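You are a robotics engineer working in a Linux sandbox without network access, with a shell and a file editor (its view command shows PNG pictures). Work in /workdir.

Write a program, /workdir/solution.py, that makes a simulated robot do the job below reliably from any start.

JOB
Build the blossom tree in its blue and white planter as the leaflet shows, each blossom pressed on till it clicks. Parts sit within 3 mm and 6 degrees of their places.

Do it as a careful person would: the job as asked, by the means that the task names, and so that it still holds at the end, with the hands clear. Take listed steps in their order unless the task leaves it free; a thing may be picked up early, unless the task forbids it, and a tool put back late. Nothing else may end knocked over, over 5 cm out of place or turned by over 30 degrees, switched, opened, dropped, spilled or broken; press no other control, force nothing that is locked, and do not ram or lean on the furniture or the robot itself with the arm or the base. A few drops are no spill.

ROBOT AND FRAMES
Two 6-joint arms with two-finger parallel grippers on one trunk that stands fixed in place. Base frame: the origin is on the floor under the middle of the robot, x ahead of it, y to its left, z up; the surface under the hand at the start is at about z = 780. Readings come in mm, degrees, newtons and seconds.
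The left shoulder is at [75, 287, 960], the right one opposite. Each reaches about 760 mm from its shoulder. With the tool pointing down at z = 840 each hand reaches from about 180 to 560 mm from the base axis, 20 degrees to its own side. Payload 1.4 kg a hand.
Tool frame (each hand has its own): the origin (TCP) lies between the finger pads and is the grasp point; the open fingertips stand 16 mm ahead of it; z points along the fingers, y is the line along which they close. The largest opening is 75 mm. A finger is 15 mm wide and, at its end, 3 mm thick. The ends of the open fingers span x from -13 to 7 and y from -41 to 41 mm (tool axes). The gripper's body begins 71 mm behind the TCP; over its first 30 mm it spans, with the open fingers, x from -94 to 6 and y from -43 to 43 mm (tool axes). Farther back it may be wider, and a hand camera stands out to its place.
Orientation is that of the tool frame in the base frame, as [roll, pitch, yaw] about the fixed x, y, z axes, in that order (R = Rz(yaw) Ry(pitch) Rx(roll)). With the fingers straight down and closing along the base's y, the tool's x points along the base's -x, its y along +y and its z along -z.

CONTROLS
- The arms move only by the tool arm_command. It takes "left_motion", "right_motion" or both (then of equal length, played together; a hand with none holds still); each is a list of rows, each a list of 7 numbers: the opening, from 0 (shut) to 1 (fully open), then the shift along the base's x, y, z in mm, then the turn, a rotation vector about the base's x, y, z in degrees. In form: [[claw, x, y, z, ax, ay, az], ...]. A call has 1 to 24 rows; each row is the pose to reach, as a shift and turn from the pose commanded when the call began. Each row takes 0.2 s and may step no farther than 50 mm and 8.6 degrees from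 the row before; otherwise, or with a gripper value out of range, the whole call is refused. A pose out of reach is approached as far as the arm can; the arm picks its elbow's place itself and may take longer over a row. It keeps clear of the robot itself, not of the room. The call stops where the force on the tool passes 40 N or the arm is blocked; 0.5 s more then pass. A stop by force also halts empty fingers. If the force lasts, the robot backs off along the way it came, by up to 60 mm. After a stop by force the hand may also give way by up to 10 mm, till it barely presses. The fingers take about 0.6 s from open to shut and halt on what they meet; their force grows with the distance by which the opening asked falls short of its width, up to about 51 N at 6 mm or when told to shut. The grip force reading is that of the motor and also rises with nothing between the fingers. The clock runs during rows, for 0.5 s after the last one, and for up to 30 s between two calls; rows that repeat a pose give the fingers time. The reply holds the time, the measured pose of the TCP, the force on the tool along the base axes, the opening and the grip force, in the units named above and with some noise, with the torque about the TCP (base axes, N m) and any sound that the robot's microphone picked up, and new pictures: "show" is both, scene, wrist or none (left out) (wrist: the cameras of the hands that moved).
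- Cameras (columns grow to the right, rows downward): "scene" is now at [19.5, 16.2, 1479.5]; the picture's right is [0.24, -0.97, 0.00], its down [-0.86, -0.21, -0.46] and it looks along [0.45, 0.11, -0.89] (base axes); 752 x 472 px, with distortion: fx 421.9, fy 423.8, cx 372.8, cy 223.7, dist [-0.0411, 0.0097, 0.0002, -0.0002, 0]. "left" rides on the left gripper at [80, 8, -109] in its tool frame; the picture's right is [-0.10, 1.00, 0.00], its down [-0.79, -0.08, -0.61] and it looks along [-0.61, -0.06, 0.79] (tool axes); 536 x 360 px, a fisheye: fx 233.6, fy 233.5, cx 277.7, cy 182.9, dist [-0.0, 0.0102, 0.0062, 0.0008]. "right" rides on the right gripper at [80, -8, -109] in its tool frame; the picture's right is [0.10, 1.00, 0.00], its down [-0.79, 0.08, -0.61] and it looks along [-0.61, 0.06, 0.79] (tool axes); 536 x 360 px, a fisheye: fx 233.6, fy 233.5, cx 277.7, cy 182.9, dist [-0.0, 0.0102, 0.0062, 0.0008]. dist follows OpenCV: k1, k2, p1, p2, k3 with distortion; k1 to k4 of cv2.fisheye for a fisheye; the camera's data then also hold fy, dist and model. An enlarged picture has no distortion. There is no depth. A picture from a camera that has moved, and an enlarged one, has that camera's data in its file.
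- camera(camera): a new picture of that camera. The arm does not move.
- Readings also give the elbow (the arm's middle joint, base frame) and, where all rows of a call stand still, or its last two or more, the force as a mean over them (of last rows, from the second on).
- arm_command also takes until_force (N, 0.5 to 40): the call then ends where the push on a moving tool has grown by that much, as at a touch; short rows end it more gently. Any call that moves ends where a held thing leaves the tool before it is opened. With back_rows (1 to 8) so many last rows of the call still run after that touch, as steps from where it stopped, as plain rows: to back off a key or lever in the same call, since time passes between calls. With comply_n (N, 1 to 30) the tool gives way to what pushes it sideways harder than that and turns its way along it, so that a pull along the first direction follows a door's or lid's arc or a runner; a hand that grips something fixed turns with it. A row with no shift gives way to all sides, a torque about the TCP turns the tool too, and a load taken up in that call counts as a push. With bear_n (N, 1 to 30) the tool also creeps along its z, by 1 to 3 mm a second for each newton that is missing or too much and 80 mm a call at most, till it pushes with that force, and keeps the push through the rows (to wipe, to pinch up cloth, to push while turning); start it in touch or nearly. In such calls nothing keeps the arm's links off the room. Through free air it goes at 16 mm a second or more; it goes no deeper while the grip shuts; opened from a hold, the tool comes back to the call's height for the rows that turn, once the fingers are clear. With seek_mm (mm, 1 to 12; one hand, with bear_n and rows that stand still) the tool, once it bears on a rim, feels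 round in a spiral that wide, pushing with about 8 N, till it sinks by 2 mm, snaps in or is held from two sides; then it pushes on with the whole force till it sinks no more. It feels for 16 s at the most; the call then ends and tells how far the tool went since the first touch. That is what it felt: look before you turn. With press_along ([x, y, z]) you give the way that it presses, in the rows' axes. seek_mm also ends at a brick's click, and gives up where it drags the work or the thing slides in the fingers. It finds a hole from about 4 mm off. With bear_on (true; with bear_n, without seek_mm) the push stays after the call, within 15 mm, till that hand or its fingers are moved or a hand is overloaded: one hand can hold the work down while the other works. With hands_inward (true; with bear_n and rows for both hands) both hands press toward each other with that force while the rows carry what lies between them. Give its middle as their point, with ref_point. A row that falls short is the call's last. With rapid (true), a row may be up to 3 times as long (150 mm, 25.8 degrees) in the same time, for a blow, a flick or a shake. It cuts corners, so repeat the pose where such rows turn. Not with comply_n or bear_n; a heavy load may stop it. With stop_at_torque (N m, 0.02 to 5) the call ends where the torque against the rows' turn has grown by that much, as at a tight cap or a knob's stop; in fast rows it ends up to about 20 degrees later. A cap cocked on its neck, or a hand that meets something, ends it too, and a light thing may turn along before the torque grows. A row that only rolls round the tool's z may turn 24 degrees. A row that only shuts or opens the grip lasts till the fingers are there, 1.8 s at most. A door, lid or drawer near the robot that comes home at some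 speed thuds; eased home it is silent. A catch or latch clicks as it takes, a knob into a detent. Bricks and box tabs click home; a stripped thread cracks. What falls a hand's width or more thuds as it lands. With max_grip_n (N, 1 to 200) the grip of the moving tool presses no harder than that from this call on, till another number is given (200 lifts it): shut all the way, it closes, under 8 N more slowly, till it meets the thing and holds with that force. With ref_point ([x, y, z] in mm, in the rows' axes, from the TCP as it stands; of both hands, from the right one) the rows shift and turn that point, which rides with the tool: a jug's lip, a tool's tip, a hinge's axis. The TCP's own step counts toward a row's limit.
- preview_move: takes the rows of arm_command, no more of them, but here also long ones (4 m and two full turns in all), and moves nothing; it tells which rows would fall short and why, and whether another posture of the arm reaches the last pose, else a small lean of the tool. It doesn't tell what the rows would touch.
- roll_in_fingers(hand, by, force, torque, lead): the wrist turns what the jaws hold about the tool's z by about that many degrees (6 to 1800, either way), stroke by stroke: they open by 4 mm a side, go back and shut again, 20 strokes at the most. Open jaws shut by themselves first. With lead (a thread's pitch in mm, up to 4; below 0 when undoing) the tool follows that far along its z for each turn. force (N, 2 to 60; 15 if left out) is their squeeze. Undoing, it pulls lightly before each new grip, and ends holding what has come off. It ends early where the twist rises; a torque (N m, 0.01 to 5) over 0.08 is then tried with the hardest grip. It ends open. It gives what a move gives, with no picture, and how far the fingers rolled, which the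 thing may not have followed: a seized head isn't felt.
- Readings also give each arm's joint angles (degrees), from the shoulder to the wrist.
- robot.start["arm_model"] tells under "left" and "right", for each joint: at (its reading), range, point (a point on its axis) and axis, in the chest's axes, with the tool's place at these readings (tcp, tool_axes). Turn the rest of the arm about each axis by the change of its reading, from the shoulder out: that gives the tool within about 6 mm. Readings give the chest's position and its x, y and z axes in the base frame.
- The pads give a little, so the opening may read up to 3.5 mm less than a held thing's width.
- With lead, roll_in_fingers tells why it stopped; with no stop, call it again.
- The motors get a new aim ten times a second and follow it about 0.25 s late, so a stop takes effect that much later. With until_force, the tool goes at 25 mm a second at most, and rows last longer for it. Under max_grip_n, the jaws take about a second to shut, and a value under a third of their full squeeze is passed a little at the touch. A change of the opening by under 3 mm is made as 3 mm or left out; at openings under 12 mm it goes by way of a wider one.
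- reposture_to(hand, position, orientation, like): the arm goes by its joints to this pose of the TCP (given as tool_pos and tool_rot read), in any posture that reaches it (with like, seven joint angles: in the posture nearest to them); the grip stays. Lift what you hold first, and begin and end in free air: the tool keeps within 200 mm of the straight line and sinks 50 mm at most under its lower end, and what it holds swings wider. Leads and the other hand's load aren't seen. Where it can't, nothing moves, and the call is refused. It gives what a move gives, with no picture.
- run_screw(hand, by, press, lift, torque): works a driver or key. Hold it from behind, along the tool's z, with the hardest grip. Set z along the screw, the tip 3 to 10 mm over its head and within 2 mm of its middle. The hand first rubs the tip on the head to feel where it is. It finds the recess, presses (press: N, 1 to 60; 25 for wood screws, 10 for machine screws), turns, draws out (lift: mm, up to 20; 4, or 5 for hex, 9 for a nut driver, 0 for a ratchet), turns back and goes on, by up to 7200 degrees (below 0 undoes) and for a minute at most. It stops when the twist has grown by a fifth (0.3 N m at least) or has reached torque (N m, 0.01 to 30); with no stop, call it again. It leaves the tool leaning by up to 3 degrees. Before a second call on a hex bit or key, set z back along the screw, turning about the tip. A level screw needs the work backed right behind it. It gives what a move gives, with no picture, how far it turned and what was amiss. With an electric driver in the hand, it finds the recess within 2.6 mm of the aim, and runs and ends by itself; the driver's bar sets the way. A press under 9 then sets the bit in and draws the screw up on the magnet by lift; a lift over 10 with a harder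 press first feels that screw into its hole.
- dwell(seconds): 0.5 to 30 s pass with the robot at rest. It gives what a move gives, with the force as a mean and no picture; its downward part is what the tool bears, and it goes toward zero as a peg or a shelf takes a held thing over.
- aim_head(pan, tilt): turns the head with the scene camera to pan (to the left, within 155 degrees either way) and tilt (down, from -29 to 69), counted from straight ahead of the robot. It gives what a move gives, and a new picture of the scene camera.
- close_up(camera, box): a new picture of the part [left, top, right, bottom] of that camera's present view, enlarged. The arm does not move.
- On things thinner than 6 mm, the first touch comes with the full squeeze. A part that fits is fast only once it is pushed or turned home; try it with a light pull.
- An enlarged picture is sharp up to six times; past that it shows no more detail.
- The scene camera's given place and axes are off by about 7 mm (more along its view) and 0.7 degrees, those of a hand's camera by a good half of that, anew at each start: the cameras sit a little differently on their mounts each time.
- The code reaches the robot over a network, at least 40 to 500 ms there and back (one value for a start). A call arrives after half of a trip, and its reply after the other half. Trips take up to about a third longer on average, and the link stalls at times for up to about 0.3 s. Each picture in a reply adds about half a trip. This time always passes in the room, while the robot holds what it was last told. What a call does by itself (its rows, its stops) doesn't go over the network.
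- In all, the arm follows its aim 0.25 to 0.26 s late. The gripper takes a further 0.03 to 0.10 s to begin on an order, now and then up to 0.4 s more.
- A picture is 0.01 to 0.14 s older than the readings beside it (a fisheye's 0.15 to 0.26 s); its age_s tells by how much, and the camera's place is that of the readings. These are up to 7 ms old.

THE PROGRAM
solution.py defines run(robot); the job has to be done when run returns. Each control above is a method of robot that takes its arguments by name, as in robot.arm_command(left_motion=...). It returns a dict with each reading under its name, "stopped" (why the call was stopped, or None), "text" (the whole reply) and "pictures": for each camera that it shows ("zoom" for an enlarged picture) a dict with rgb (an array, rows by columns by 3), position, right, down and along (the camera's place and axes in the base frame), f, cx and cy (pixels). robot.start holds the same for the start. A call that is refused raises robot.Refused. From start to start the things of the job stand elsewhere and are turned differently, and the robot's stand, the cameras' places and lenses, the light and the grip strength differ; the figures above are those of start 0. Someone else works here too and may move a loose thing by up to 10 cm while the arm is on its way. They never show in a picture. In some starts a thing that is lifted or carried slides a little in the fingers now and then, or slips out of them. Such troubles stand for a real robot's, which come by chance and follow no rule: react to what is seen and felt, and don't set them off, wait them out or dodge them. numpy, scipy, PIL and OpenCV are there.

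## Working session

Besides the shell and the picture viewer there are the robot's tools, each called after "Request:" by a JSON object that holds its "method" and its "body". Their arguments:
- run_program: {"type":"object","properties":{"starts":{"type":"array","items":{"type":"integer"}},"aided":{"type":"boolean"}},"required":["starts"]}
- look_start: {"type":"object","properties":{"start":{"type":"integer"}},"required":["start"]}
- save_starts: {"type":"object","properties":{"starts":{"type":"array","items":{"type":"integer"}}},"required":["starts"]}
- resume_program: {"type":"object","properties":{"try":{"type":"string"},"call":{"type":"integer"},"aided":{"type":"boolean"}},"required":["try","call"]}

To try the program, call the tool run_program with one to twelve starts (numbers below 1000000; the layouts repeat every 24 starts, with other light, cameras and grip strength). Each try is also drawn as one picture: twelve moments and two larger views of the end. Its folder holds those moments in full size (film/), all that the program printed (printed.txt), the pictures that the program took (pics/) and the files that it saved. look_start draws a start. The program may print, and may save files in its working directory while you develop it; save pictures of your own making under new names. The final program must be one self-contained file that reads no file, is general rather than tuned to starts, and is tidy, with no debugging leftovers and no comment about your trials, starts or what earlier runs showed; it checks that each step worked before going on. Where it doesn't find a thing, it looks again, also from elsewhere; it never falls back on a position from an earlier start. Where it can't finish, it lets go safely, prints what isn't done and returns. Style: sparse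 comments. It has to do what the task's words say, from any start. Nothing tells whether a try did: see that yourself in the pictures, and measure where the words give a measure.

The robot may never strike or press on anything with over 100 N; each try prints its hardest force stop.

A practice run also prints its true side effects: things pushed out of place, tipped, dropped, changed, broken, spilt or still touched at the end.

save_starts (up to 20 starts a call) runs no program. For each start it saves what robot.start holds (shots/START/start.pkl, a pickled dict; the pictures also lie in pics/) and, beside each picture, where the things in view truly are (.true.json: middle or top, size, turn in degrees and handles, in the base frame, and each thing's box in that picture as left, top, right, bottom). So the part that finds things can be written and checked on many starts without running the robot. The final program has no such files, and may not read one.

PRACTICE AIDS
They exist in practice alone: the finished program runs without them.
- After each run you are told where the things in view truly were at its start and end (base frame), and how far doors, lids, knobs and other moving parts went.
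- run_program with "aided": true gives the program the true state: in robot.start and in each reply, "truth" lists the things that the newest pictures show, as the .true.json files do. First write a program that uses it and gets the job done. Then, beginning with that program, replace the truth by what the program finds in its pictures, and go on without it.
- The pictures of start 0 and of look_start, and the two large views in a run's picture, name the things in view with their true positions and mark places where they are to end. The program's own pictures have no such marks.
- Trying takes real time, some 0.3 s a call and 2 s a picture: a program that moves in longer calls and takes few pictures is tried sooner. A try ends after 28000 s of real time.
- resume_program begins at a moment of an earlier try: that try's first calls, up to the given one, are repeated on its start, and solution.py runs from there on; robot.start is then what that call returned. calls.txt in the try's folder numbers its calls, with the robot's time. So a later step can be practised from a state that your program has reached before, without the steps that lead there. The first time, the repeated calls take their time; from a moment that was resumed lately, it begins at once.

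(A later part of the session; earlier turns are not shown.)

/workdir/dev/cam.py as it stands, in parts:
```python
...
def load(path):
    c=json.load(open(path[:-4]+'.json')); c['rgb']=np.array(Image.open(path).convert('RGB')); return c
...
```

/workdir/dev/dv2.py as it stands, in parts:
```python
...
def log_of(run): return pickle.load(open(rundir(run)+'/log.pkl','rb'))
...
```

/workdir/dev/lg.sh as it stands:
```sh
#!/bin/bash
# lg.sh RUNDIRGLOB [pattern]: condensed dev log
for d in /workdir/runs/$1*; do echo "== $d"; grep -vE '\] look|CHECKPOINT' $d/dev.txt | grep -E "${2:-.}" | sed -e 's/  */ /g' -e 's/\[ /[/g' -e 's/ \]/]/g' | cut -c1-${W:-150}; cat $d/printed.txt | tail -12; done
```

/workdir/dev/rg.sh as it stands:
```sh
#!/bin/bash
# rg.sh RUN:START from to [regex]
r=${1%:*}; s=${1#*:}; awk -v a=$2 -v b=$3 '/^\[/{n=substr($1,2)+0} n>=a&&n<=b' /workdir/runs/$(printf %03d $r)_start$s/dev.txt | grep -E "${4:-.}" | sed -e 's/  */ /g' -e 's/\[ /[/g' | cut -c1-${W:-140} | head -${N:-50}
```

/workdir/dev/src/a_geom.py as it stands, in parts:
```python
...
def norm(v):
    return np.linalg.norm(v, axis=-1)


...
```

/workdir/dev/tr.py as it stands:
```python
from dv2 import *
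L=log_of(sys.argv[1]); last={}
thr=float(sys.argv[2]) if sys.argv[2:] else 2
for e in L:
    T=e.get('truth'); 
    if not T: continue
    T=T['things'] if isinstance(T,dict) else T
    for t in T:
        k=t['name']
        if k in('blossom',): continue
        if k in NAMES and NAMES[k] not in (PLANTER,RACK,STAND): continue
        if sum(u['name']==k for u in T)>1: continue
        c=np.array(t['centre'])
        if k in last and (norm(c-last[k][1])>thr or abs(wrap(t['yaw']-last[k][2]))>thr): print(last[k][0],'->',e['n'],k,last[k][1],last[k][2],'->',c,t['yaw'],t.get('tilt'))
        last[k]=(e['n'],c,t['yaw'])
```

Request:
{"method": "run_program", "body": {"starts": [28,30,31,33,35,36,37,40,41,42,44,47], "aided": true}}

```text
start 28: the program ran to its end; ended at 1098 s after 549 calls; force stops 0; side effects: none; picture: runs/035_start28/film.png
truly, at the start (base frame, mm): planter middle [410.0, -30.0, 806.0], turned -101.0 degrees; moss plate middle [284.0, -44.0, 801.0], turned -92.0 degrees; tree trunk middle [412.0, 249.0, 878.0], turned -85.0 degrees; lucky envelope middle [421.0, 139.0, 846.0], turned -85.0 degrees; long branch middle [299.0, 295.0, 837.0], turned -85.0 degrees; short branch middle [304.0, 170.0, 831.0], turned -85.0 degrees; blossom middle [307.0, 63.0, 790.0], turned -4.0 degrees; blossom middle [328.0, -170.0, 790.0], turned -108.0 degrees; blossom middle [438.0, -313.0, 798.0], turned 57.0 degrees; blossom middle [218.0, -314.0, 790.0], turned 104.0 degrees; blossom middle [276.0, -277.0, 798.0], turned -178.0 degrees; blossom middle [393.0, -161.0, 790.0], turned 138.0 degrees; blossom board middle [362.0, -268.0, 786.0], turned -89.0 degrees; branch rack middle [358.0, 234.0, 804.0], turned -85.0 degrees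; parcel middle [545.0, -210.0, 815.0], turned -90.0 degrees; parcel middle [545.0, -80.0, 810.0], turned -90.0 degrees
truly, at the end (base frame, mm): planter middle [410.0, -30.0, 806.0], turned -101.0 degrees; moss plate middle [410.0, -30.0, 847.0], turned -101.0 degrees; tree trunk middle [413.0, -15.0, 894.0], turned -101.0 degrees; lucky envelope middle [375.0, -67.0, 846.0], turned -102.0 degrees; long branch middle [421.0, 76.0, 909.0], turned -101.0 degrees; short branch middle [383.0, -89.0, 930.0], turned -101.0 degrees; blossom middle [406.0, 72.0, 946.0], turned 43.0 degrees; blossom middle [435.0, 113.0, 933.0], turned -29.0 degrees; blossom middle [418.0, 12.0, 966.0], turned 115.0 degrees; blossom middle [409.0, -34.0, 984.0], turned -29.0 degrees; blossom middle [394.0, -119.0, 961.0], turned -172.0 degrees; blossom middle [367.0, -73.0, 961.0], turned 113.0 degrees; blossom tree leaflet middle [335.0, -578.0, 913.0], turned -95.0 degrees; ink pad middle [380.0, 560.0, 788.0], turned -90.0 degrees; blossom board middle [362.0, -268.0, 786.0], turned -89.0 degrees; branch rack middle [358.0, 234.0, 804.0], turned -85.0 degrees
The blossom tree is built.

start 30: the program ran to its end; ended at 1278 s after 577 calls; force stops 0; side effects: none; picture: runs/035_start30/film.png
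truly, at the start (base frame, mm): planter middle [422.0, -23.0, 806.0], turned -87.0 degrees; moss plate middle [285.0, -72.0, 801.0], turned -98.0 degrees; tree trunk middle [402.0, 328.0, 878.0], turned -95.0 degrees; lucky envelope middle [393.0, 218.0, 846.0], turned -95.0 degrees; long branch middle [299.0, 393.0, 837.0], turned -95.0 degrees; short branch middle [283.0, 269.0, 831.0], turned -94.0 degrees; blossom middle [417.0, 129.0, 790.0], turned 22.0 degrees; blossom middle [235.0, -303.0, 790.0], turned 85.0 degrees; blossom middle [409.0, -155.0, 790.0], turned -15.0 degrees; blossom middle [391.0, -214.0, 798.0], turned 72.0 degrees; blossom middle [470.0, -219.0, 790.0], turned 166.0 degrees; blossom middle [293.0, -229.0, 798.0], turned -50.0 degrees; blossom board middle [345.0, -255.0, 786.0], turned -90.0 degrees; blossom tree leaflet middle [334.0, -547.0, 913.0], turned -89.0 degrees; branch rack middle [347.0, 322.0, 804.0], turned -95.0 degrees; parcel middle [545.0, -210.0, 815.0], turned -90.0 degrees
truly, at the end (base frame, mm): planter middle [422.0, -23.0, 806.0], turned -87.0 degrees; moss plate middle [421.0, -23.0, 847.0], turned -87.0 degrees; tree trunk middle [421.0, -7.0, 894.0], turned -87.0 degrees; lucky envelope middle [397.0, -66.0, 846.0], turned -87.0 degrees; long branch middle [406.0, 83.0, 909.0], turned -87.0 degrees; short branch middle [411.0, -87.0, 930.0], turned -87.0 degrees; blossom middle [393.0, 75.0, 947.0], turned -12.0 degrees; blossom middle [422.0, -26.0, 984.0], turned -86.0 degrees; blossom middle [429.0, -112.0, 961.0], turned 59.0 degrees; blossom middle [390.0, -75.0, 961.0], turned 57.0 degrees; blossom middle [419.0, 20.0, 966.0], turned -160.0 degrees; blossom middle [410.0, 122.0, 933.0], turned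 56.0 degrees; blossom tree leaflet middle [334.0, -547.0, 913.0], turned -89.0 degrees; branch rack middle [346.0, 323.0, 804.0], turned -96.0 degrees; ink pad middle [380.0, 560.0, 788.0], turned -90.0 degrees; blossom board middle [346.0, -258.0, 786.0], turned -89.0 degrees
The blossom tree is built.

start 31: the program ran to its end; ended at 1213 s after 550 calls; force stops 0; side effects: none; picture: runs/035_start31/film.png
truly, at the start (base frame, mm): planter middle [519.0, -6.0, 806.0], turned -95.0 degrees; moss plate middle [382.0, -15.0, 801.0], turned -80.0 degrees; tree trunk middle [514.0, 324.0, 878.0], turned -82.0 degrees; lucky envelope middle [529.0, 214.0, 846.0], turned -82.0 degrees; long branch middle [399.0, 364.0, 837.0], turned -82.0 degrees; short branch middle [410.0, 240.0, 831.0], turned -82.0 degrees; blossom middle [492.0, -210.0, 798.0], turned 89.0 degrees; blossom middle [368.0, -263.0, 798.0], turned -133.0 degrees; blossom middle [507.0, -308.0, 798.0], turned 127.0 degrees; blossom middle [448.0, -304.0, 798.0], turned -116.0 degrees; blossom middle [492.0, -166.0, 790.0], turned -88.0 degrees; blossom middle [348.0, -126.0, 790.0], turned 56.0 degrees; thank-you card middle [360.0, 600.0, 780.0], turned -90.0 degrees; blossom board middle [445.0, -273.0, 786.0], turned -84.0 degrees; ink pad middle [480.0, 560.0, 788.0], turned -90.0 degrees; branch rack middle [461.0, 306.0, 804.0], turned -82.0 degrees
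truly, at the end (base frame, mm): planter middle [519.0, -6.0, 806.0], turned -95.0 degrees; moss plate middle [518.0, -6.0, 847.0], turned -95.0 degrees; tree trunk middle [520.0, 10.0, 894.0], turned -94.0 degrees; lucky envelope middle [488.0, -46.0, 846.0], turned -96.0 degrees; long branch middle [517.0, 101.0, 909.0], turned -94.0 degrees; short branch middle [500.0, -68.0, 930.0], turned -94.0 degrees; blossom middle [515.0, -95.0, 961.0], turned 123.0 degrees; blossom middle [482.0, -53.0, 961.0], turned -94.0 degrees; blossom middle [522.0, 37.0, 966.0], turned -166.0 degrees; blossom middle [519.0, -9.0, 984.0], turned -21.0 degrees; blossom middle [527.0, 139.0, 933.0], turned -95.0 degrees; blossom middle [503.0, 95.0, 947.0], turned 121.0 degrees; blossom tree leaflet middle [427.0, -587.0, 913.0], turned -90.0 degrees; branch rack middle [461.0, 306.0, 804.0], turned -82.0 degrees; ink pad middle [480.0, 560.0, 788.0], turned -90.0 degrees; blossom board middle [445.0, -273.0, 786.0], turned -84.0 degrees
The blossom tree is built.

start 33: the program ran to its end; ended at 1104 s after 567 calls; force stops 0; side effects: none; picture: runs/035_start33/film.png
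truly, at the start (base frame, mm): planter middle [410.0, -26.0, 806.0], turned -97.0 degrees; moss plate middle [284.0, 19.0, 801.0], turned -91.0 degrees; tree trunk middle [431.0, 313.0, 878.0], turned -101.0 degrees; lucky envelope middle [410.0, 204.0, 846.0], turned -101.0 degrees; long branch middle [334.0, 387.0, 837.0], turned -101.0 degrees; short branch middle [306.0, 266.0, 831.0], turned -101.0 degrees; blossom middle [225.0, -219.0, 790.0], turned -150.0 degrees; blossom middle [364.0, -253.0, 798.0], turned -66.0 degrees; blossom middle [436.0, -292.0, 798.0], turned 63.0 degrees; blossom middle [397.0, -152.0, 790.0], turned -61.0 degrees; blossom middle [223.0, -114.0, 790.0], turned 154.0 degrees; blossom middle [313.0, -157.0, 790.0], turned 90.0 degrees; blossom board middle [358.0, -270.0, 786.0], turned -90.0 degrees; branch rack middle [375.0, 312.0, 804.0], turned -101.0 degrees; parcel middle [545.0, -210.0, 815.0], turned -90.0 degrees; parcel middle [545.0, -80.0, 810.0], turned -90.0 degrees
truly, at the end (base frame, mm): planter middle [410.0, -26.0, 806.0], turned -97.0 degrees; moss plate middle [409.0, -25.0, 847.0], turned -97.0 degrees; tree trunk middle [412.0, -10.0, 894.0], turned -96.0 degrees; lucky envelope middle [378.0, -64.0, 846.0], turned -95.0 degrees; long branch middle [412.0, 82.0, 909.0], turned -96.0 degrees; short branch middle [388.0, -87.0, 930.0], turned -96.0 degrees; blossom middle [410.0, -29.0, 984.0], turned 120.0 degrees; blossom middle [370.0, -71.0, 961.0], turned -27.0 degrees; blossom middle [424.0, 119.0, 933.0], turned 120.0 degrees; blossom middle [415.0, 17.0, 966.0], turned -96.0 degrees; blossom middle [402.0, -115.0, 961.0], turned -96.0 degrees; blossom middle [399.0, 76.0, 947.0], turned 120.0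 degrees; blossom tree leaflet middle [334.0, -581.0, 913.0], turned -91.0 degrees; branch rack middle [375.0, 312.0, 804.0], turned -101.0 degrees; blossom board middle [358.0, -270.0, 786.0], turned -90.0 degrees; ink pad middle [380.0, 560.0, 788.0], turned -90.0 degrees
The blossom tree is built.

start 35: the program ran to its end; ended at 1044 s after 553 calls; force stops 0; side effects: none; picture: runs/035_start35/film.png
truly, at the start (base frame, mm): planter middle [532.0, 93.0, 806.0], turned -90.0 degrees; moss plate middle [403.0, 120.0, 801.0], turned -103.0 degrees; tree trunk middle [498.0, 365.0, 878.0], turned -101.0 degrees; lucky envelope middle [477.0, 256.0, 846.0], turned -101.0 degrees; long branch middle [402.0, 439.0, 837.0], turned -101.0 degrees; short branch middle [373.0, 318.0, 831.0], turned -101.0 degrees; blossom middle [386.0, -194.0, 798.0], turned -50.0 degrees; blossom middle [352.0, -24.0, 790.0], turned -78.0 degrees; blossom middle [333.0, -148.0, 790.0], turned 97.0 degrees; blossom middle [506.0, -149.0, 798.0], turned 68.0 degrees; blossom middle [573.0, -112.0, 790.0], turned 72.0 degrees; blossom middle [433.0, -44.0, 790.0], turned -41.0 degrees; blossom tree leaflet middle [442.0, -461.0, 913.0], turned -83.0 degrees; branch rack middle [442.0, 364.0, 804.0], turned -101.0 degrees; parcel middle [645.0, 160.0, 805.0], turned -90.0 degrees; blossom board middle [445.0, -155.0, 786.0], turned -90.0 degrees
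truly, at the end (base frame, mm): planter middle [532.0, 93.0, 806.0], turned -90.0 degrees; moss plate middle [531.0, 93.0, 847.0], turned -90.0 degrees; tree trunk middle [531.0, 109.0, 894.0], turned -89.0 degrees; lucky envelope middle [505.0, 51.0, 846.0], turned -88.0 degrees; long branch middle [520.0, 199.0, 909.0], turned -89.0 degrees; short branch middle [518.0, 29.0, 930.0], turned -89.0 degrees; blossom middle [535.0, 3.0, 961.0], turned -15.0 degrees; blossom middle [508.0, 192.0, 947.0], turned -17.0 degrees; blossom middle [527.0, 238.0, 933.0], turned -164.0 degrees; blossom middle [531.0, 136.0, 966.0], turned 127.0 degrees; blossom middle [532.0, 90.0, 984.0], turned 55.0 degrees; blossom middle [499.0, 43.0, 961.0], turned -18.0 degrees; blossom tree leaflet middle [442.0, -461.0, 913.0], turned -83.0 degrees; branch rack middle [442.0, 364.0, 804.0], turned -101.0 degrees; ink pad middle [479.0, 660.0, 788.0], turned -90.0 degrees; blossom board middle [445.0, -155.0, 786.0], turned -90.0 degrees
The blossom tree is built.

start 36: the program ran to its end; ended at 1313 s after 654 calls; force stops 0; side effects: none; picture: runs/035_start36/film.png
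truly, at the start (base frame, mm): planter middle [399.0, -81.0, 806.0], turned 96.0 degrees; moss plate middle [263.0, -50.0, 801.0], turned -90.0 degrees; tree trunk middle [440.0, 311.0, 878.0], turned -75.0 degrees; lucky envelope middle [468.0, 204.0, 846.0], turned -75.0 degrees; long branch middle [321.0, 337.0, 837.0], turned -75.0 degrees; short branch middle [347.0, 215.0, 831.0], turned -75.0 degrees; blossom middle [324.0, -308.0, 798.0], turned 116.0 degrees; blossom middle [472.0, -197.0, 790.0], turned 77.0 degrees; blossom middle [395.0, 62.0, 790.0], turned -117.0 degrees; blossom middle [429.0, -291.0, 798.0], turned 118.0 degrees; blossom middle [227.0, -313.0, 790.0], turned 63.0 degrees; blossom middle [205.0, -220.0, 790.0], turned -86.0 degrees; blossom board middle [345.0, -255.0, 786.0], turned -90.0 degrees; branch rack middle [389.0, 287.0, 804.0], turned -75.0 degrees; parcel middle [545.0, -210.0, 815.0], turned -90.0 degrees; bead pouch middle [545.0, -330.0, 787.0], turned -90.0 degrees
truly, at the end (base frame, mm): planter middle [399.0, -81.0, 806.0], turned 96.0 degrees; moss plate middle [398.0, -81.0, 847.0], turned 96.0 degrees; tree trunk middle [400.0, -97.0, 894.0], turned 96.0 degrees; lucky envelope middle [422.0, -37.0, 846.0], turned -83.0 degrees; long branch middle [419.0, -187.0, 909.0], turned 96.0 degrees; short branch middle [407.0, -17.0, 930.0], turned 96.0 degrees; blossom middle [388.0, 8.0, 961.0], turned 167.0 degrees; blossom middle [430.0, -178.0, 947.0], turned 96.0 degrees; blossom middle [415.0, -226.0, 933.0], turned -120.0 degrees; blossom middle [428.0, -28.0, 961.0], turned 166.0 degrees; blossom middle [398.0, -78.0, 984.0], turned 168.0 degrees; blossom middle [403.0, -124.0, 966.0], turned 97.0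 degrees; blossom tree leaflet middle [333.0, -570.0, 913.0], turned -91.0 degrees; branch rack middle [389.0, 287.0, 804.0], turned -75.0 degrees; ink pad middle [380.0, 560.0, 788.0], turned -90.0 degrees; blossom board middle [345.0, -255.0, 786.0], turned -90.0 degrees
The blossom tree is built.

start 37: the program ran to its end; ended at 1085 s after 587 calls; force stops 0; side effects: none; picture: runs/035_start37/film.png
truly, at the start (base frame, mm): planter middle [473.0, 12.0, 806.0], turned -88.0 degrees; moss plate middle [357.0, 77.0, 801.0], turned -85.0 degrees; tree trunk middle [484.0, 351.0, 878.0], turned -89.0 degrees; lucky envelope middle [486.0, 240.0, 846.0], turned -89.0 degrees; long branch middle [374.0, 404.0, 837.0], turned -89.0 degrees; short branch middle [371.0, 279.0, 831.0], turned -89.0 degrees; blossom middle [333.0, -126.0, 790.0], turned 8.0 degrees; blossom middle [296.0, -48.0, 790.0], turned 60.0 degrees; blossom middle [294.0, -249.0, 798.0], turned 118.0 degrees; blossom middle [491.0, -111.0, 790.0], turned 17.0 degrees; blossom middle [503.0, -171.0, 790.0], turned 133.0 degrees; blossom middle [406.0, -252.0, 798.0], turned -171.0 degrees; blossom board middle [373.0, -223.0, 786.0], turned -93.0 degrees; thank-you card middle [310.0, 650.0, 780.0], turned -90.0 degrees; ink pad middle [430.0, 610.0, 788.0], turned -90.0 degrees; branch rack middle [429.0, 339.0, 804.0], turned -89.0 degrees
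truly, at the end (base frame, mm): planter middle [473.0, 12.0, 806.0], turned -88.0 degrees; moss plate middle [473.0, 12.0, 847.0], turned -88.0 degrees; tree trunk middle [473.0, 28.0, 894.0], turned -88.0 degrees; lucky envelope middle [448.0, -30.0, 846.0], turned -88.0 degrees; long branch middle [460.0, 119.0, 909.0], turned -88.0 degrees; short branch middle [461.0, -51.0, 930.0], turned -88.0 degrees; blossom middle [466.0, 157.0, 933.0], turned 129.0 degrees; blossom middle [447.0, 111.0, 947.0], turned 125.0 degrees; blossom middle [472.0, 55.0, 966.0], turned 128.0 degrees; blossom middle [441.0, -39.0, 961.0], turned -16.0 degrees; blossom middle [478.0, -77.0, 961.0], turned 129.0 degrees; blossom middle [474.0, 9.0, 984.0], turned -160.0 degrees; blossom tree leaflet middle [385.0, -532.0, 913.0], turned -86.0 degrees; branch rack middle [429.0, 339.0, 804.0], turned -89.0 degrees; blossom board middle [373.0, -223.0, 786.0], turned -93.0 degrees; ink pad middle [430.0, 610.0, 788.0], turned -90.0 degrees
The blossom tree is built.

start 40: the program ran to its end; ended at 1854 s after 917 calls; force stops 0; side effects: tree blossom4 on the floor; picture: runs/035_start40/film.png
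truly, at the start (base frame, mm): planter middle [467.0, -56.0, 806.0], turned -87.0 degrees; moss plate middle [330.0, -40.0, 801.0], turned -90.0 degrees; tree trunk middle [447.0, 256.0, 878.0], turned -84.0 degrees; lucky envelope middle [458.0, 146.0, 846.0], turned -84.0 degrees; long branch middle [334.0, 300.0, 837.0], turned -84.0 degrees; short branch middle [340.0, 176.0, 831.0], turned -84.0 degrees; blossom middle [340.0, 63.0, 790.0], turned -105.0 degrees; blossom middle [272.0, -147.0, 790.0], turned 154.0 degrees; blossom middle [438.0, -211.0, 798.0], turned -81.0 degrees; blossom middle [430.0, -313.0, 798.0], turned 50.0 degrees; blossom middle [497.0, -205.0, 790.0], turned -91.0 degrees; blossom middle [322.0, -308.0, 798.0], turned 0.0 degrees; blossom board middle [374.0, -252.0, 786.0], turned -92.0 degrees; branch rack middle [393.0, 240.0, 804.0], turned -84.0 degrees; parcel middle [595.0, -210.0, 815.0], turned -90.0 degrees; parcel middle [595.0, -80.0, 810.0], turned -90.0 degrees
truly, at the end (base frame, mm): planter middle [452.0, -50.0, 806.0], turned -73.0 degrees; moss plate middle [452.0, -50.0, 847.0], turned -73.0 degrees; tree trunk middle [448.0, -34.0, 894.0], turned -73.0 degrees; lucky envelope middle [438.0, -98.0, 846.0], turned -73.0 degrees; long branch middle [413.0, 50.0, 909.0], turned -73.0 degrees; short branch middle [457.0, -114.0, 931.0], turned -73.0 degrees; blossom middle [402.0, 40.0, 947.0], turned -73.0 degrees; blossom middle [409.0, 89.0, 933.0], turned -145.0 degrees; blossom middle [435.0, -107.0, 961.0], turned -77.0 degrees; blossom middle [440.0, -9.0, 966.0], turned -1.0 degrees; blossom middle [481.0, -135.0, 961.0], turned -71.0 degrees; blossom tree leaflet middle [408.0, -574.0, 913.0], turned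 -92.0 degrees; blossom board middle [374.0, -252.0, 786.0], turned -92.0 degrees; ink pad middle [430.0, 560.0, 788.0], turned -90.0 degrees; branch rack middle [394.0, 240.0, 804.0], turned -84.0 degrees; bead pouch middle [595.0, -425.0, 787.0], turned -90.0 degrees
truly, parts that move: label printer print key slides from 0 (shut) to 3 (open) mm: -0 at the start, -0 to -0 on the way, -0 at the end; label printer switch turns from 0 (shut) to 20 (open) degrees: -0 at the start, -0 to -0 on the way, -0 at the end; impulse sealer arm turns from 0 (shut) to 22 (open) degrees: -0 at the start, -0 to -0 on the way, -0 at the end
Not done: blossom on the trunk

start 41: the program ran to its end; ended at 1218 s after 616 calls; force stops 0; side effects: none; picture: runs/035_start41/film.png
truly, at the start (base frame, mm): planter middle [403.0, -40.0, 806.0], turned -91.0 degrees; moss plate middle [293.0, -55.0, 801.0], turned -90.0 degrees; tree trunk middle [413.0, 313.0, 878.0], turned -84.0 degrees; lucky envelope middle [425.0, 203.0, 846.0], turned -84.0 degrees; long branch middle [300.0, 357.0, 837.0], turned -84.0 degrees; short branch middle [307.0, 233.0, 831.0], turned -84.0 degrees; blossom middle [449.0, -166.0, 790.0], turned -40.0 degrees; blossom middle [237.0, -293.0, 798.0], turned -28.0 degrees; blossom middle [375.0, 90.0, 790.0], turned -76.0 degrees; blossom middle [351.0, -273.0, 798.0], turned 109.0 degrees; blossom middle [249.0, -168.0, 790.0], turned 83.0 degrees; blossom middle [358.0, -155.0, 790.0], turned -4.0 degrees; blossom board middle [318.0, -278.0, 786.0], turned -89.0 degrees; parcel middle [545.0, -210.0, 815.0], turned -90.0 degrees; branch rack middle [360.0, 297.0, 804.0], turned -84.0 degrees; bead pouch middle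 [545.0, -330.0, 787.0], turned -90.0 degrees
truly, at the end (base frame, mm): planter middle [403.0, -40.0, 806.0], turned -91.0 degrees; moss plate middle [403.0, -39.0, 847.0], turned -91.0 degrees; tree trunk middle [403.0, -24.0, 894.0], turned -90.0 degrees; lucky envelope middle [375.0, -81.0, 846.0], turned -91.0 degrees; long branch middle [394.0, 67.0, 909.0], turned -90.0 degrees; short branch middle [389.0, -103.0, 930.0], turned -90.0 degrees; blossom middle [405.0, -129.0, 961.0], turned -89.0 degrees; blossom middle [403.0, 3.0, 966.0], turned 126.0 degrees; blossom middle [401.0, 105.0, 933.0], turned -18.0 degrees; blossom middle [369.0, -89.0, 961.0], turned 125.0 degrees; blossom middle [380.0, 60.0, 947.0], turned 126.0 degrees; blossom middle [403.0, -43.0, 984.0], turned -18.0 degrees; blossom tree leaflet middle [357.0, -598.0, 913.0], turned -92.0 degrees; branch rack middle [360.0, 297.0, 804.0], turned -84.0 degrees; blossom board middle [318.0, -278.0, 786.0], turned -89.0 degrees; ink pad middle [380.0, 560.0, 788.0], turned -90.0 degrees
The blossom tree is built.

start 42: the program ran to its end; ended at 1355 s after 624 calls; force stops 0; side effects: none; picture: runs/035_start42/film.png
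truly, at the start (base frame, mm): planter middle [468.0, -121.0, 806.0], turned -78.0 degrees; moss plate middle [330.0, -73.0, 801.0], turned -86.0 degrees; tree trunk middle [473.0, 295.0, 878.0], turned -82.0 degrees; lucky envelope middle [488.0, 185.0, 846.0], turned -82.0 degrees; long branch middle [358.0, 335.0, 837.0], turned -82.0 degrees; short branch middle [369.0, 210.0, 831.0], turned -82.0 degrees; blossom middle [365.0, 45.0, 790.0], turned -108.0 degrees; blossom middle [329.0, -351.0, 798.0], turned -169.0 degrees; blossom middle [459.0, 94.0, 790.0], turned -31.0 degrees; blossom middle [269.0, -326.0, 790.0], turned -22.0 degrees; blossom middle [422.0, -259.0, 798.0], turned 32.0 degrees; blossom middle [337.0, -183.0, 790.0], turned 147.0 degrees; blossom board middle [401.0, -298.0, 786.0], turned -91.0 degrees; thank-you card middle [310.0, 550.0, 780.0], turned -90.0 degrees; ink pad middle [430.0, 510.0, 788.0], turned -90.0 degrees; branch rack middle [420.0, 276.0, 804.0], turned -82.0 degrees
truly, at the end (base frame, mm): planter middle [468.0, -121.0, 806.0], turned -78.0 degrees; moss plate middle [467.0, -121.0, 847.0], turned -78.0 degrees; tree trunk middle [465.0, -106.0, 894.0], turned -78.0 degrees; lucky envelope middle [451.0, -167.0, 846.0], turned -78.0 degrees; long branch middle [436.0, -19.0, 909.0], turned -78.0 degrees; short branch middle [467.0, -186.0, 930.0], turned -78.0 degrees; blossom middle [445.0, -177.0, 961.0], turned -150.0 degrees; blossom middle [469.0, -124.0, 984.0], turned -78.0 degrees; blossom middle [459.0, -79.0, 966.0], turned -6.0 degrees; blossom middle [489.0, -208.0, 961.0], turned 69.0 degrees; blossom middle [435.0, 20.0, 933.0], turned 66.0 degrees; blossom middle [425.0, -28.0, 947.0],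 turned 141.0 degrees; blossom tree leaflet middle [379.0, -633.0, 913.0], turned -88.0 degrees; blossom board middle [401.0, -298.0, 786.0], turned -91.0 degrees; ink pad middle [430.0, 510.0, 788.0], turned -90.0 degrees; branch rack middle [420.0, 276.0, 804.0], turned -82.0 degrees
The blossom tree is built.

start 44: the program ran to its end; ended at 1545 s after 749 calls; force stops 0; side effects: none; picture: runs/035_start44/film.png
truly, at the start (base frame, mm): planter middle [402.0, 34.0, 806.0], turned -84.0 degrees; moss plate middle [281.0, 73.0, 801.0], turned -91.0 degrees; tree trunk middle [426.0, 450.0, 878.0], turned -82.0 degrees; lucky envelope middle [441.0, 340.0, 846.0], turned -82.0 degrees; long branch middle [311.0, 490.0, 837.0], turned -82.0 degrees; short branch middle [322.0, 366.0, 831.0], turned -82.0 degrees; blossom middle [289.0, -56.0, 790.0], turned -128.0 degrees; blossom middle [468.0, -147.0, 790.0], turned -150.0 degrees; blossom middle [312.0, 185.0, 790.0], turned 142.0 degrees; blossom middle [272.0, -207.0, 798.0], turned 98.0 degrees; blossom middle [452.0, -88.0, 790.0], turned -31.0 degrees; blossom middle [234.0, -33.0, 790.0], turned -179.0 degrees; blossom board middle [345.0, -155.0, 786.0], turned -90.0 degrees; parcel middle [545.0, 160.0, 805.0], turned -90.0 degrees; parcel middle [545.0, 20.0, 810.0], turned -90.0 degrees; parcel middle [545.0, -110.0, 815.0], turned -90.0 degrees
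truly, at the end (base frame, mm): planter middle [402.0, 34.0, 806.0], turned -84.0 degrees; moss plate middle [402.0, 34.0, 847.0], turned -84.0 degrees; tree trunk middle [401.0, 50.0, 894.0], turned -84.0 degrees; lucky envelope middle [377.0, -11.0, 846.0], turned -84.0 degrees; long branch middle [382.0, 139.0, 910.0], turned -84.0 degrees; short branch middle [394.0, -30.0, 930.0], turned -84.0 degrees; blossom middle [369.0, 131.0, 947.0], turned -83.0 degrees; blossom middle [402.0, 31.0, 984.0], turned -85.0 degrees; blossom middle [385.0, 178.0, 934.0], turned 132.0 degrees; blossom middle [413.0, -55.0, 961.0], turned 132.0 degrees; blossom middle [373.0, -19.0, 961.0], turned -84.0 degrees; blossom middle [398.0, 76.0, 966.0], turned -157.0 degrees; blossom tree leaflet middle [342.0, -475.0, 913.0], turned -94.0 degrees; branch rack middle [373.0, 432.0, 804.0], turned -82.0 degrees; charm mould middle [560.0, 440.0, 793.0], turned 90.0 degrees; charm mould middle [560.0, 365.0, 793.0], turned 90.0 degrees
The blossom tree is built.

start 47: the program ran to its end; ended at 1283 s after 645 calls; force stops 0; side effects: none; picture: runs/035_start47/film.png
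truly, at the start (base frame, mm): planter middle [507.0, 18.0, 806.0], turned -98.0 degrees; moss plate middle [377.0, 13.0, 801.0], turned -91.0 degrees; tree trunk middle [500.0, 374.0, 878.0], turned -96.0 degrees; lucky envelope middle [489.0, 264.0, 846.0], turned -96.0 degrees; long branch middle [398.0, 440.0, 837.0], turned -96.0 degrees; short branch middle [380.0, 316.0, 831.0], turned -96.0 degrees; blossom middle [365.0, 159.0, 790.0], turned 143.0 degrees; blossom middle [472.0, -116.0, 790.0], turned 120.0 degrees; blossom middle [454.0, 194.0, 790.0], turned 157.0 degrees; blossom middle [474.0, -266.0, 798.0], turned -179.0 degrees; blossom middle [392.0, -108.0, 790.0], turned -52.0 degrees; blossom middle [548.0, -156.0, 790.0], turned 127.0 degrees; blossom board middle [416.0, -222.0, 786.0], turned -91.0 degrees; branch rack middle [444.0, 369.0, 804.0], turned -96.0 degrees; parcel middle [645.0, 110.0, 805.0], turned -90.0 degrees; parcel middle [645.0, -30.0, 810.0], turned -90.0 degrees
truly, at the end (base frame, mm): planter middle [507.0, 18.0, 806.0], turned -98.0 degrees; moss plate middle [506.0, 18.0, 847.0], turned -98.0 degrees; tree trunk middle [509.0, 33.0, 894.0], turned -100.0 degrees; lucky envelope middle [474.0, -20.0, 846.0], turned -100.0 degrees; long branch middle [515.0, 125.0, 909.0], turned -100.0 degrees; short branch middle [480.0, -42.0, 930.0], turned -100.0 degrees; blossom middle [463.0, -25.0, 961.0], turned 114.0 degrees; blossom middle [492.0, -71.0, 961.0], turned -173.0 degrees; blossom middle [529.0, 161.0, 933.0], turned -174.0 degrees; blossom middle [505.0, 15.0, 984.0], turned -28.0 degrees; blossom middle [501.0, 120.0, 946.0], turned -29.0 degrees; blossom middle [513.0, 60.0, 966.0], turned -173.0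 degrees; blossom tree leaflet middle [434.0, -527.0, 913.0], turned -89.0 degrees; branch rack middle [444.0, 369.0, 804.0], turned -96.0 degrees; blossom board middle [416.0, -222.0, 786.0], turned -91.0 degrees; ink pad middle [480.0, 610.0, 788.0], turned -90.0 degrees
The blossom tree is built.
```

```bash
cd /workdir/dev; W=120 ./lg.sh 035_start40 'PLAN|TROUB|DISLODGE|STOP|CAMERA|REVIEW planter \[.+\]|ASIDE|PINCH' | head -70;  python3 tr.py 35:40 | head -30
```

```text
== /workdir/runs/035_start40
[3] CAMERA 1.49 [1.6 0.73 -4.87]
[6] CAMERA 1.61 [-2.99 -0.13 -10.67]
[17] PLAN moss plate right 0.1 26 [16.77 6. 28.95] [-0.17 0.3 -0.94] goal
[58] ASIDE [426.53 -316.66 794.32] ('right', np.float64(7.4))
[81] TROUBLE the blossom is not where it was expected
[98] PLAN trunk left 1.1 10.0 [19.12 -2.94 123.86] [0.42 0.38 -0.82] goal
[155] PLAN envelope right 2.9 28 [0. -8.52 52.52] [0. 0.82 -0.57] goal
[194] PLAN long branch left 0.6 10.4 [-28.48 -24.29 54.27] [0.17 0.3 -0.94] goal
[249] PLAN short branch right 0.6 10.4 [11.71 -35.71 40.07] [-0.24 0.24 -0.94] goal
[262] TROUBLE the right hand does not get to the short branch
[265] PLAN short branch right 1.5 10.4 [12.49 -34.68 40.07] [-0.3 0.17 -0.94] goal
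[273] TROUBLE the right hand does not get to the short branch
[276] PLAN short branch right 1.5 10.4 [8.2 -38.43 39.09] [0. 0.5 -0.87] goal
[314] PLAN blossom left 0.1 31 [0. 5.29 23.05] [-0. -0.38 -0.92] goal
[350] PINCH right 2.5 36 [-0.49 0.85 -0.21] [0.87 0.5 0.]
[367] PLAN blossom right 0.1 31 [-3.11 -4.28 23.05] [0.22 0.31 -0.92] goal
[402] PINCH left 2.0 32 [0.49 0.85 -0.21] [-0.87 0.5 0.]
[417] PLAN blossom right 1.2 31 [-4.15 5.72 21.42] [0.36 -0.49 -0.79] goal
[419] TROUBLE there is no free way for the right arm
[419] PLAN blossom left 1.3 31 [3.11 4.28 23.05] [-0.22 -0.31 -0.92] goal
[459] PINCH left 1.8 32 [0.49 0.85 -0.21] [-0.87 0.5 0.]
[474] PLAN blossom right 0.2 31 [-3.11 -4.28 23.05] [0.22 0.31 -0.92] goal
[479] TROUBLE the blossom is not where it was expected
[488] PLAN blossom right 0.7 31 [-3.11 -4.28 23.05] [0.22 0.31 -0.92] goal
[519] PINCH right 1.9 32 [-0.25 0.94 -0.21] [0.97 0.26 0.]
[533] PLAN blossom right 2.0 31 [-5.93 1.93 22.29] [0.48 -0.15 -0.87] goal
[533] TROUBLE there is no free way for the right arm
[536] PLAN blossom right 2.8 31 [-3.66 5.04 22.29] [0.29 -0.4 -0.87] goal
[572] PLAN blossom right 2.7 31 [-3.66 5.04 22.29] [0.29 -0.4 -0.87] goal
[578] TROUBLE the blossom is not where it was expected
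[589] DISLODGE blossom [572.93 -163.24 792.06] right 3.7 33 [0.54 0.16 -0.83]
[593] TROUBLE the blossom is not where it was expected
[606] DISLODGE blossom [627.01 -55.94 792.45] right 2.3 33 [0.32 0.56 -0.77]
[610] TROUBLE the blossom is not where it was expected
[619] PLAN blossom left 6.1 31 [-0.77 0.25 24.68] [-0.12 0.04 -0.99] STOP
[619] TROUBLE there is no free way for the left arm
[619] PLAN blossom left 7.3 31 [-0.77 0.25 24.68] [-0.12 0.04 -0.99] STOP
[619] TROUBLE there is no free way for the left arm
[619] DISLODGE blossom [627.51 -55.24 793.38] right 3.0 33 [0.41 0.39 -0.83]
[623] TROUBLE the blossom is not where it was expected
[655] TROUBLE the blossom is nowhere to be seen
[689] TROUBLE the blossom is nowhere to be seen
[699] DISLODGE blossom [627. -54.99 793.07] right 4.1 33 [0.29 0.48 -0.83]
[703] TROUBLE the blossom is not where it was expected
[740] TROUBLE the blossom is nowhere to be seen
[774] TROUBLE the blossom is nowhere to be seen
[783] PLAN blossom right 8.9 31 [-0.77 0.25 24.68] [-0.12 0.04 -0.99] STOP
[787] TROUBLE the blossom is not where it was expected
[790] TROUBLE there is no free way for the right arm
[834] TROUBLE the blossom is nowhere to be seen
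[874] TROUBLE the blossom is nowhere to be seen
[914] TROUBLE the blossom is nowhere to be seen
Not done: blossom on the trunk
72 -> 102 parcel [ 595. -210.  815.] -90.0 -> [595.  60. 805.] -90.0 0
212 -> 418 charm mould [610. 265. 793.] 90.0 -> [610. 340. 793.] 90.0 0
418 -> 431 charm mould [610. 340. 793.] 90.0 -> [610. 265. 793.] 90.0 0
465 -> 590 parcel [595.  60. 805.] -90.0 -> [ 595. -210.  815.] -90.0 0Traceback (most recent call last):
  File "/workdir/dev/tr.py", line 15, in <module>
    last[k]=(e['n'],c,t['yaw'])
                      ~^^^^^^^
KeyError: 'yaw'
```

```bash
cd /workdir/dev; for s in 28 30 31 33 35 36 37 41 42 44 47; do W=100 ./lg.sh 035_start$s 'TROUB|DISLODGE|STOP|REVIEW planter \[.+\]' | grep -v 'is built'; done
```

```text
== /workdir/runs/035_start28
[26] TROUBLE the left hand missed the moss plate
== /workdir/runs/035_start30
[530] TROUBLE the left hand does not get to the blossom
== /workdir/runs/035_start31
== /workdir/runs/035_start33
[26] TROUBLE the right hand missed the moss plate
[42] TROUBLE the left hand missed the moss plate
[435] TROUBLE there is no free way for the right arm
== /workdir/runs/035_start35
[505] TROUBLE the blossom is not where it was expected
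[523] TROUBLE there is no free way for the left arm
== /workdir/runs/035_start36
[187] PLAN long branch left 3.7 10.4 [-22.88 -25.4 53.29] [-0.25 0.43 -0.87] STOP
[387] TROUBLE there is no free way for the right arm
[433] TROUBLE there is no free way for the right arm
[433] TROUBLE there is no free way for the right arm
[433] TROUBLE there is no free way for the right arm
[433] TROUBLE there is no free way for the right arm
[447] TROUBLE there is no free way for the right arm
[450] TROUBLE there is no free way for the right arm
[453] TROUBLE there is no free way for the right arm
[456] TROUBLE there is no free way for the right arm
[459] PLAN blossom right 2.5 31.1 [-2.69 1.22 23.45] [0.23 -0.08 -0.97] STOP
== /workdir/runs/035_start37
== /workdir/runs/035_start41
[276] TROUBLE the right hand does not get to the short branch
== /workdir/runs/035_start42
[184] TROUBLE the left arm cannot reach that far
[197] PLAN long branch right 6.6 9.5 [-29.73 5.44 25.44] [-0.62 -0.69 -0.37] STOP
[201] TROUBLE the long branch is not where it was expected
[207] PLAN long branch left 6.6 9.5 [-38.27 8.07 25.47] [0.12 -0.92 -0.38] STOP
== /workdir/runs/035_start44
[25] TROUBLE the left hand missed the moss plate
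[198] TROUBLE the envelope does not go into its place
[251] TROUBLE the envelope does not go into its place
[268] TROUBLE there is no way to grip the envelope
[270] TROUBLE there is no way to grip the envelope
[272] TROUBLE there is no way to grip the envelope
[274] TROUBLE there is no way to grip the envelope
[276] TROUBLE there is no way to grip the envelope
[278] TROUBLE there is no way to grip the envelope
[280] TROUBLE there is no way to grip the envelope
[282] PLAN envelope right 22.2 56.0 [0.04 15.63 28.] [-0.13 -0.99 -0.] STOP
[290] TROUBLE the right hand missed the envelope
[299] TROUBLE there is no way to grip the envelope
[301] PLAN envelope left 21.8 28.0 [0. 15.09 41.92] [0. -0.92 0.38] STOP
[356] TROUBLE the left arm stopped: out of reach
[363] TROUBLE there is no free way for the left arm
[365] TROUBLE there is no free way for the left arm
[367] TROUBLE there is no free way for the left arm
[369] TROUBLE there is no free way for the left arm
[372] TROUBLE there is no free way for the left arm
[375] TROUBLE there is no free way for the left arm
== /workdir/runs/035_start47
[30] TROUBLE the moss plate is not where it was expected
[130] STOP stopped in row 13 (left hand): the held thing left the tool; the commanded pose is now th
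[130] TROUBLE the left arm stopped: stopped in row 13 (left hand): the held thing left the tool; the
[446] TROUBLE the left hand does not get to the blossom
[636] TROUBLE the right arm cannot reach that far
```

```bash
cd /workdir/dev; for s in 28 33 44; do ./rg.sh 35:$s 17 60 'PLAN|width|grasp|TROUB' | cut -c1-100; echo; done; cat tr.py; python3 - <<'E'
import pickle
L=pickle.load(open('/workdir/runs/035_start40/log.pkl','rb'))
last=None
for e in L:
    T=e.get('truth'); T=T['things'] if isinstance(T,dict) else T
    if not T: continue
    p=[(t['centre'],t.get('yaw')) for t in T if t['name']=='planter']
    if p and p!=last: print(e['n'],p); last=p
E
```

```text
[17] PLAN moss plate left 0.1 26 [12.02 6.62 28.95] [0.24 0.24 -0.94] goal
[25] grasp err [-0.5 0.55 -0.49]
[26] width 30.6 26
[26] TROUBLE the left hand missed the moss plate
[34] PLAN moss plate right 0.1 26 [17.58 6.62 28.95] [-0.24 0.24 -0.94] goal
[42] grasp err [0.75 0.39 -0.29]
[43] width 26.8 26

[17] PLAN moss plate right 0.1 26 [17.58 6.62 28.95] [-0.24 0.24 -0.94] goal
[25] grasp err [0.2 0.04 -0.19]
[26] width 0.0 26
[26] TROUBLE the right hand missed the moss plate
[34] PLAN moss plate left 0.1 26 [12.02 6.62 28.95] [0.24 0.24 -0.94] goal
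[41] grasp err [-0.64 -0.09 -0.62]
[42] width 30.6 26
[42] TROUBLE the left hand missed the moss plate
[49] PLAN moss plate left 0.5 26 [10.87 9.4 28.95] [0.34 -0. -0.94] goal
[57] grasp err [-1.76 0.59 -1.67]
[58] grasp err [-0.7 -0.08 -0.89]
[59] width 28.4 26

[17] PLAN moss plate left 0.1 26 [12.02 6.62 28.95] [0.24 0.24 -0.94] goal
[24] grasp err [-0.81 0.17 -0.44]
[25] width 30.6 26
[25] TROUBLE the left hand missed the moss plate
[32] PLAN moss plate right 0.1 26 [17.58 6.62 28.95] [-0.24 0.24 -0.94] goal
[40] grasp err [-0.71 0.19 -0.46]
[41] width 26.9 26

from dv2 import *
L=log_of(sys.argv[1]); last={}
thr=float(sys.argv[2]) if sys.argv[2:] else 2
for e in L:
    T=e.get('truth'); 
    if not T: continue
    T=T['things'] if isinstance(T,dict) else T
    for t in T:
        k=t['name']
        if k in('blossom',): continue
        if k in NAMES and NAMES[k] not in (PLANTER,RACK,STAND): continue
        if sum(u['name']==k for u in T)>1: continue
        c=np.array(t['centre'])
        if k in last and (norm(c-last[k][1])>thr or abs(wrap(t['yaw']-last[k][2]))>thr): print(last[k][0],'->',e['n'],k,last[k][1],last[k][2],'->',c,t['yaw'],t.get('tilt'))
        last[k]=(e['n'],c,t['yaw'])
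1 [([467.0, -56.0, 806.0], -87.0)]
792 [([463.0, -54.0, 806.0], -83.0)]
794 [([452.0, -50.0, 806.0], -73.0)]
```

```bash
cd /workdir/dev; cat > tb.py <<'E'
from dv2 import *
# tb.py RUN:START name a b : true places of things of that name as they change
L=log_of(sys.argv[1]); name=sys.argv[2]; a,b=map(int,sys.argv[3:5]); seen=[]
for e in L:
    T=e.get('truth')
    if not T: continue
    T=T['things'] if isinstance(T,dict) else T
    for t in T:
        if name in t['name'] and (name!='blossom' or t['name']==name):
            c=np.array(t['centre'])
            if all(norm(c-s)>4 for s in seen):
                seen.append(c)
                if a<=e['n']<=b and (c[2]<830 or len(sys.argv)>5): print(e['n'],t['name'],c,t.get('yaw'),t.get('tilt'))
E
python3 tb.py 35:33 moss 0 40; python3 tb.py 35:40 blossom 0 900 | cut -c1-80; N=60 ./rg.sh 35:40 58 98 'ASIDE|width|grasp|lifted|TROUB|FOUND|left '; N=40 ./rg.sh 35:40 572 623 'PLAN|DISL|width|grasp|lifted|TROUB|FOUND|left '
```

```text
1 moss plate [284.  19. 801.] -91.0 0
26 moss plate [300.  19. 801.] -85.0 0
1 blossom [340.  63. 790.] -105.0 0
1 blossom [ 272. -147.  790.] 154.0 0
1 blossom [ 438. -211.  798.] -81.0 0
1 blossom [ 430. -313.  798.] 50.0 0
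1 blossom [ 497. -205.  790.] -91.0 0
1 blossom [ 322. -308.  798.] 0.0 0
71 blossom [ 429. -313.  821.] 50.0 0
74 blossom [247. -39. 807.] -59.0 5
77 blossom [246. -37. 790.] -59.0 2
78 blossom [558. 190.  29.] -168.0 91
79 blossom [733. 216.  11.] 104.0 55
327 blossom [340.  63. 816.] -105.0 0
380 blossom [ 437. -211.  822.] -81.0 0
429 blossom [ 272. -148.  816.] 154.0 0
497 blossom [ 322. -308.  823.] 0.0 0
547 blossom [ 496. -205.  815.] -91.0 0
[58] left [-0.27 -0.49 0.32 -0.47 -0.42 -0.36]
[58] ASIDE [426.53 -316.66 794.32] ('right', np.float64(7.4))
[68] grasp err [-0.05 -0.06 -0.59]
[69] width 29.7 32
[71] lifted 25.7 2.3 29.7 burden 0.1
[81] TROUBLE the blossom is not where it was expected
[98] PLAN trunk left 1.1 10.0 [19.12 -2.94 123.86] [0.42 0.38 -0.82] goal
[572] left [-0.2 0.07 -0.2 -0.05 -0.01 0. ]
[572] PLAN blossom right 2.7 31 [-3.66 5.04 22.29] [0.29 -0.4 -0.87] goal
[578] TROUBLE the blossom is not where it was expected
[588] FOUND blossom bloss(99,-18,-169|35,57/4)
[589] DISLODGE blossom [572.93 -163.24 792.06] right 3.7 33 [0.54 0.16 -0.83]
[593] TROUBLE the blossom is not where it was expected
[605] FOUND blossom bloss(162,-43,-174|-2,55/0)
[606] DISLODGE blossom [627.01 -55.94 792.45] right 2.3 33 [0.32 0.56 -0.77]
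[610] TROUBLE the blossom is not where it was expected
[618] FOUND blossom bloss(163,-42,-173|-2,53/0)
[619] PLAN blossom left 6.1 31 [-0.77 0.25 24.68] [-0.12 0.04 -0.99] STOP
[619] TROUBLE there is no free way for the left arm
[619] PLAN blossom left 7.3 31 [-0.77 0.25 24.68] [-0.12 0.04 -0.99] STOP
[619] TROUBLE there is no free way for the left arm
[619] DISLODGE blossom [627.51 -55.24 793.38] right 3.0 33 [0.41 0.39 -0.83]
[623] TROUBLE the blossom is not where it was expected
```

View /workdir/runs/035_start40/film.png

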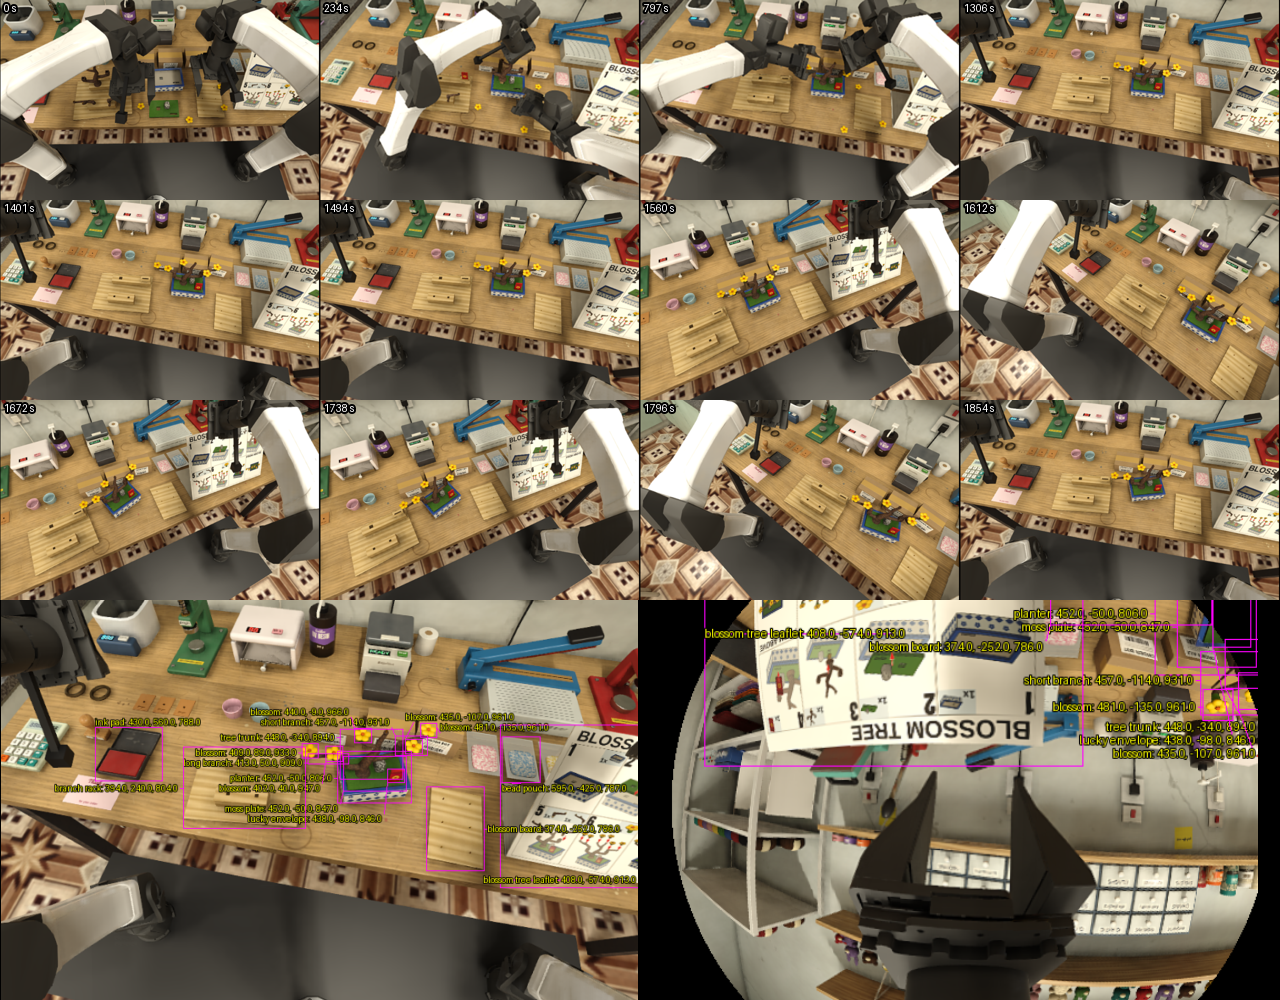

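```bash
cd /workdir/dev; python3 - <<'E'
import pickle,numpy as np
np.set_printoptions(precision=1,suppress=True,linewidth=200)
L=pickle.load(open('/workdir/runs/035_start40/log.pkl','rb'))
for e in L:
    if 73<=e['n']<=81:
        T=e.get('truth') or []; T=T['things'] if isinstance(T,dict) else T
        print(e['n'],e['call'],e.get('t'),e.get('right_tool_pos'),e.get('right_tool_rot'),e.get('right_gripper_width'),e.get('right_wrist_force'),e.get('heard'),[(t['centre'],t.get('tilt')) for t in T if t['name']=='blossom' and (t['centre'][0]<260 or t['centre'][2]<700)])
E
./rg.sh 35:40 72 81 look | cut -c1-120
```

```text
73 arm_command 142.8 [277.8, -142.2, 885.3] [176.8, -9.7, -161.2] 29.7 [0.2, 0.3, 1.3] None []
74 arm_command 147.4 [244.2, -33.0, 820.7] [-175.7, -27.6, 153.4] 29.7 [-0.3, -0.3, 0.4] None [([247.0, -39.0, 807.0], 5)]
75 close_up None None None None None None [([247.0, -39.0, 807.0], 5)]
76 close_up None None None None None None [([247.0, -39.0, 807.0], 5)]
77 arm_command 151.9 [243.7, -31.4, 804.7] [-178.6, -28.4, 154.7] 29.7 [1.8, 0.5, 0.6] None [([246.0, -37.0, 790.0], 2)]
78 arm_command 153.5 [243.8, -31.4, 804.6] [-178.6, -28.3, 154.8] 43.7 [0.8, 0.0, 0.2] thud [([558.0, 190.0, 29.0], 91)]
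79 arm_command 156.1 [260.0, -37.6, 833.3] [-178.2, -28.4, 154.7] 43.7 [0.5, -0.1, -0.1] None [([733.0, 216.0, 11.0], 55)]
80 close_up None None None None None None [([733.0, 216.0, 11.0], 55)]
81 close_up None None None None None None [([733.0, 216.0, 11.0], 55)]
[72] look36 0.0s blossom:0.94(0.4,1.8)
[76] look37 0.1s blossom:1.00(0.4,2.5)
[81] look38 0.3s blossom:0.00(0.8,0.2) finger:0.94 finger:0.73 blossom:1.00(0.2,0.1)
[81] look39 0.3s blossom:0.00(0.8,0.2) finger:0.94 finger:0.73 blossom:1.00(0.2,0.1)
[81] look40 0.3s blossom:0.00(0.8,0.2) finger:0.94 finger:0.73 blossom:1.00(0.2,0.1)
[81] look41 0.2s blossom:0.00(0.8,0.2) finger:0.94 finger:0.73 blossom:1.00(0.2,0.1)
```

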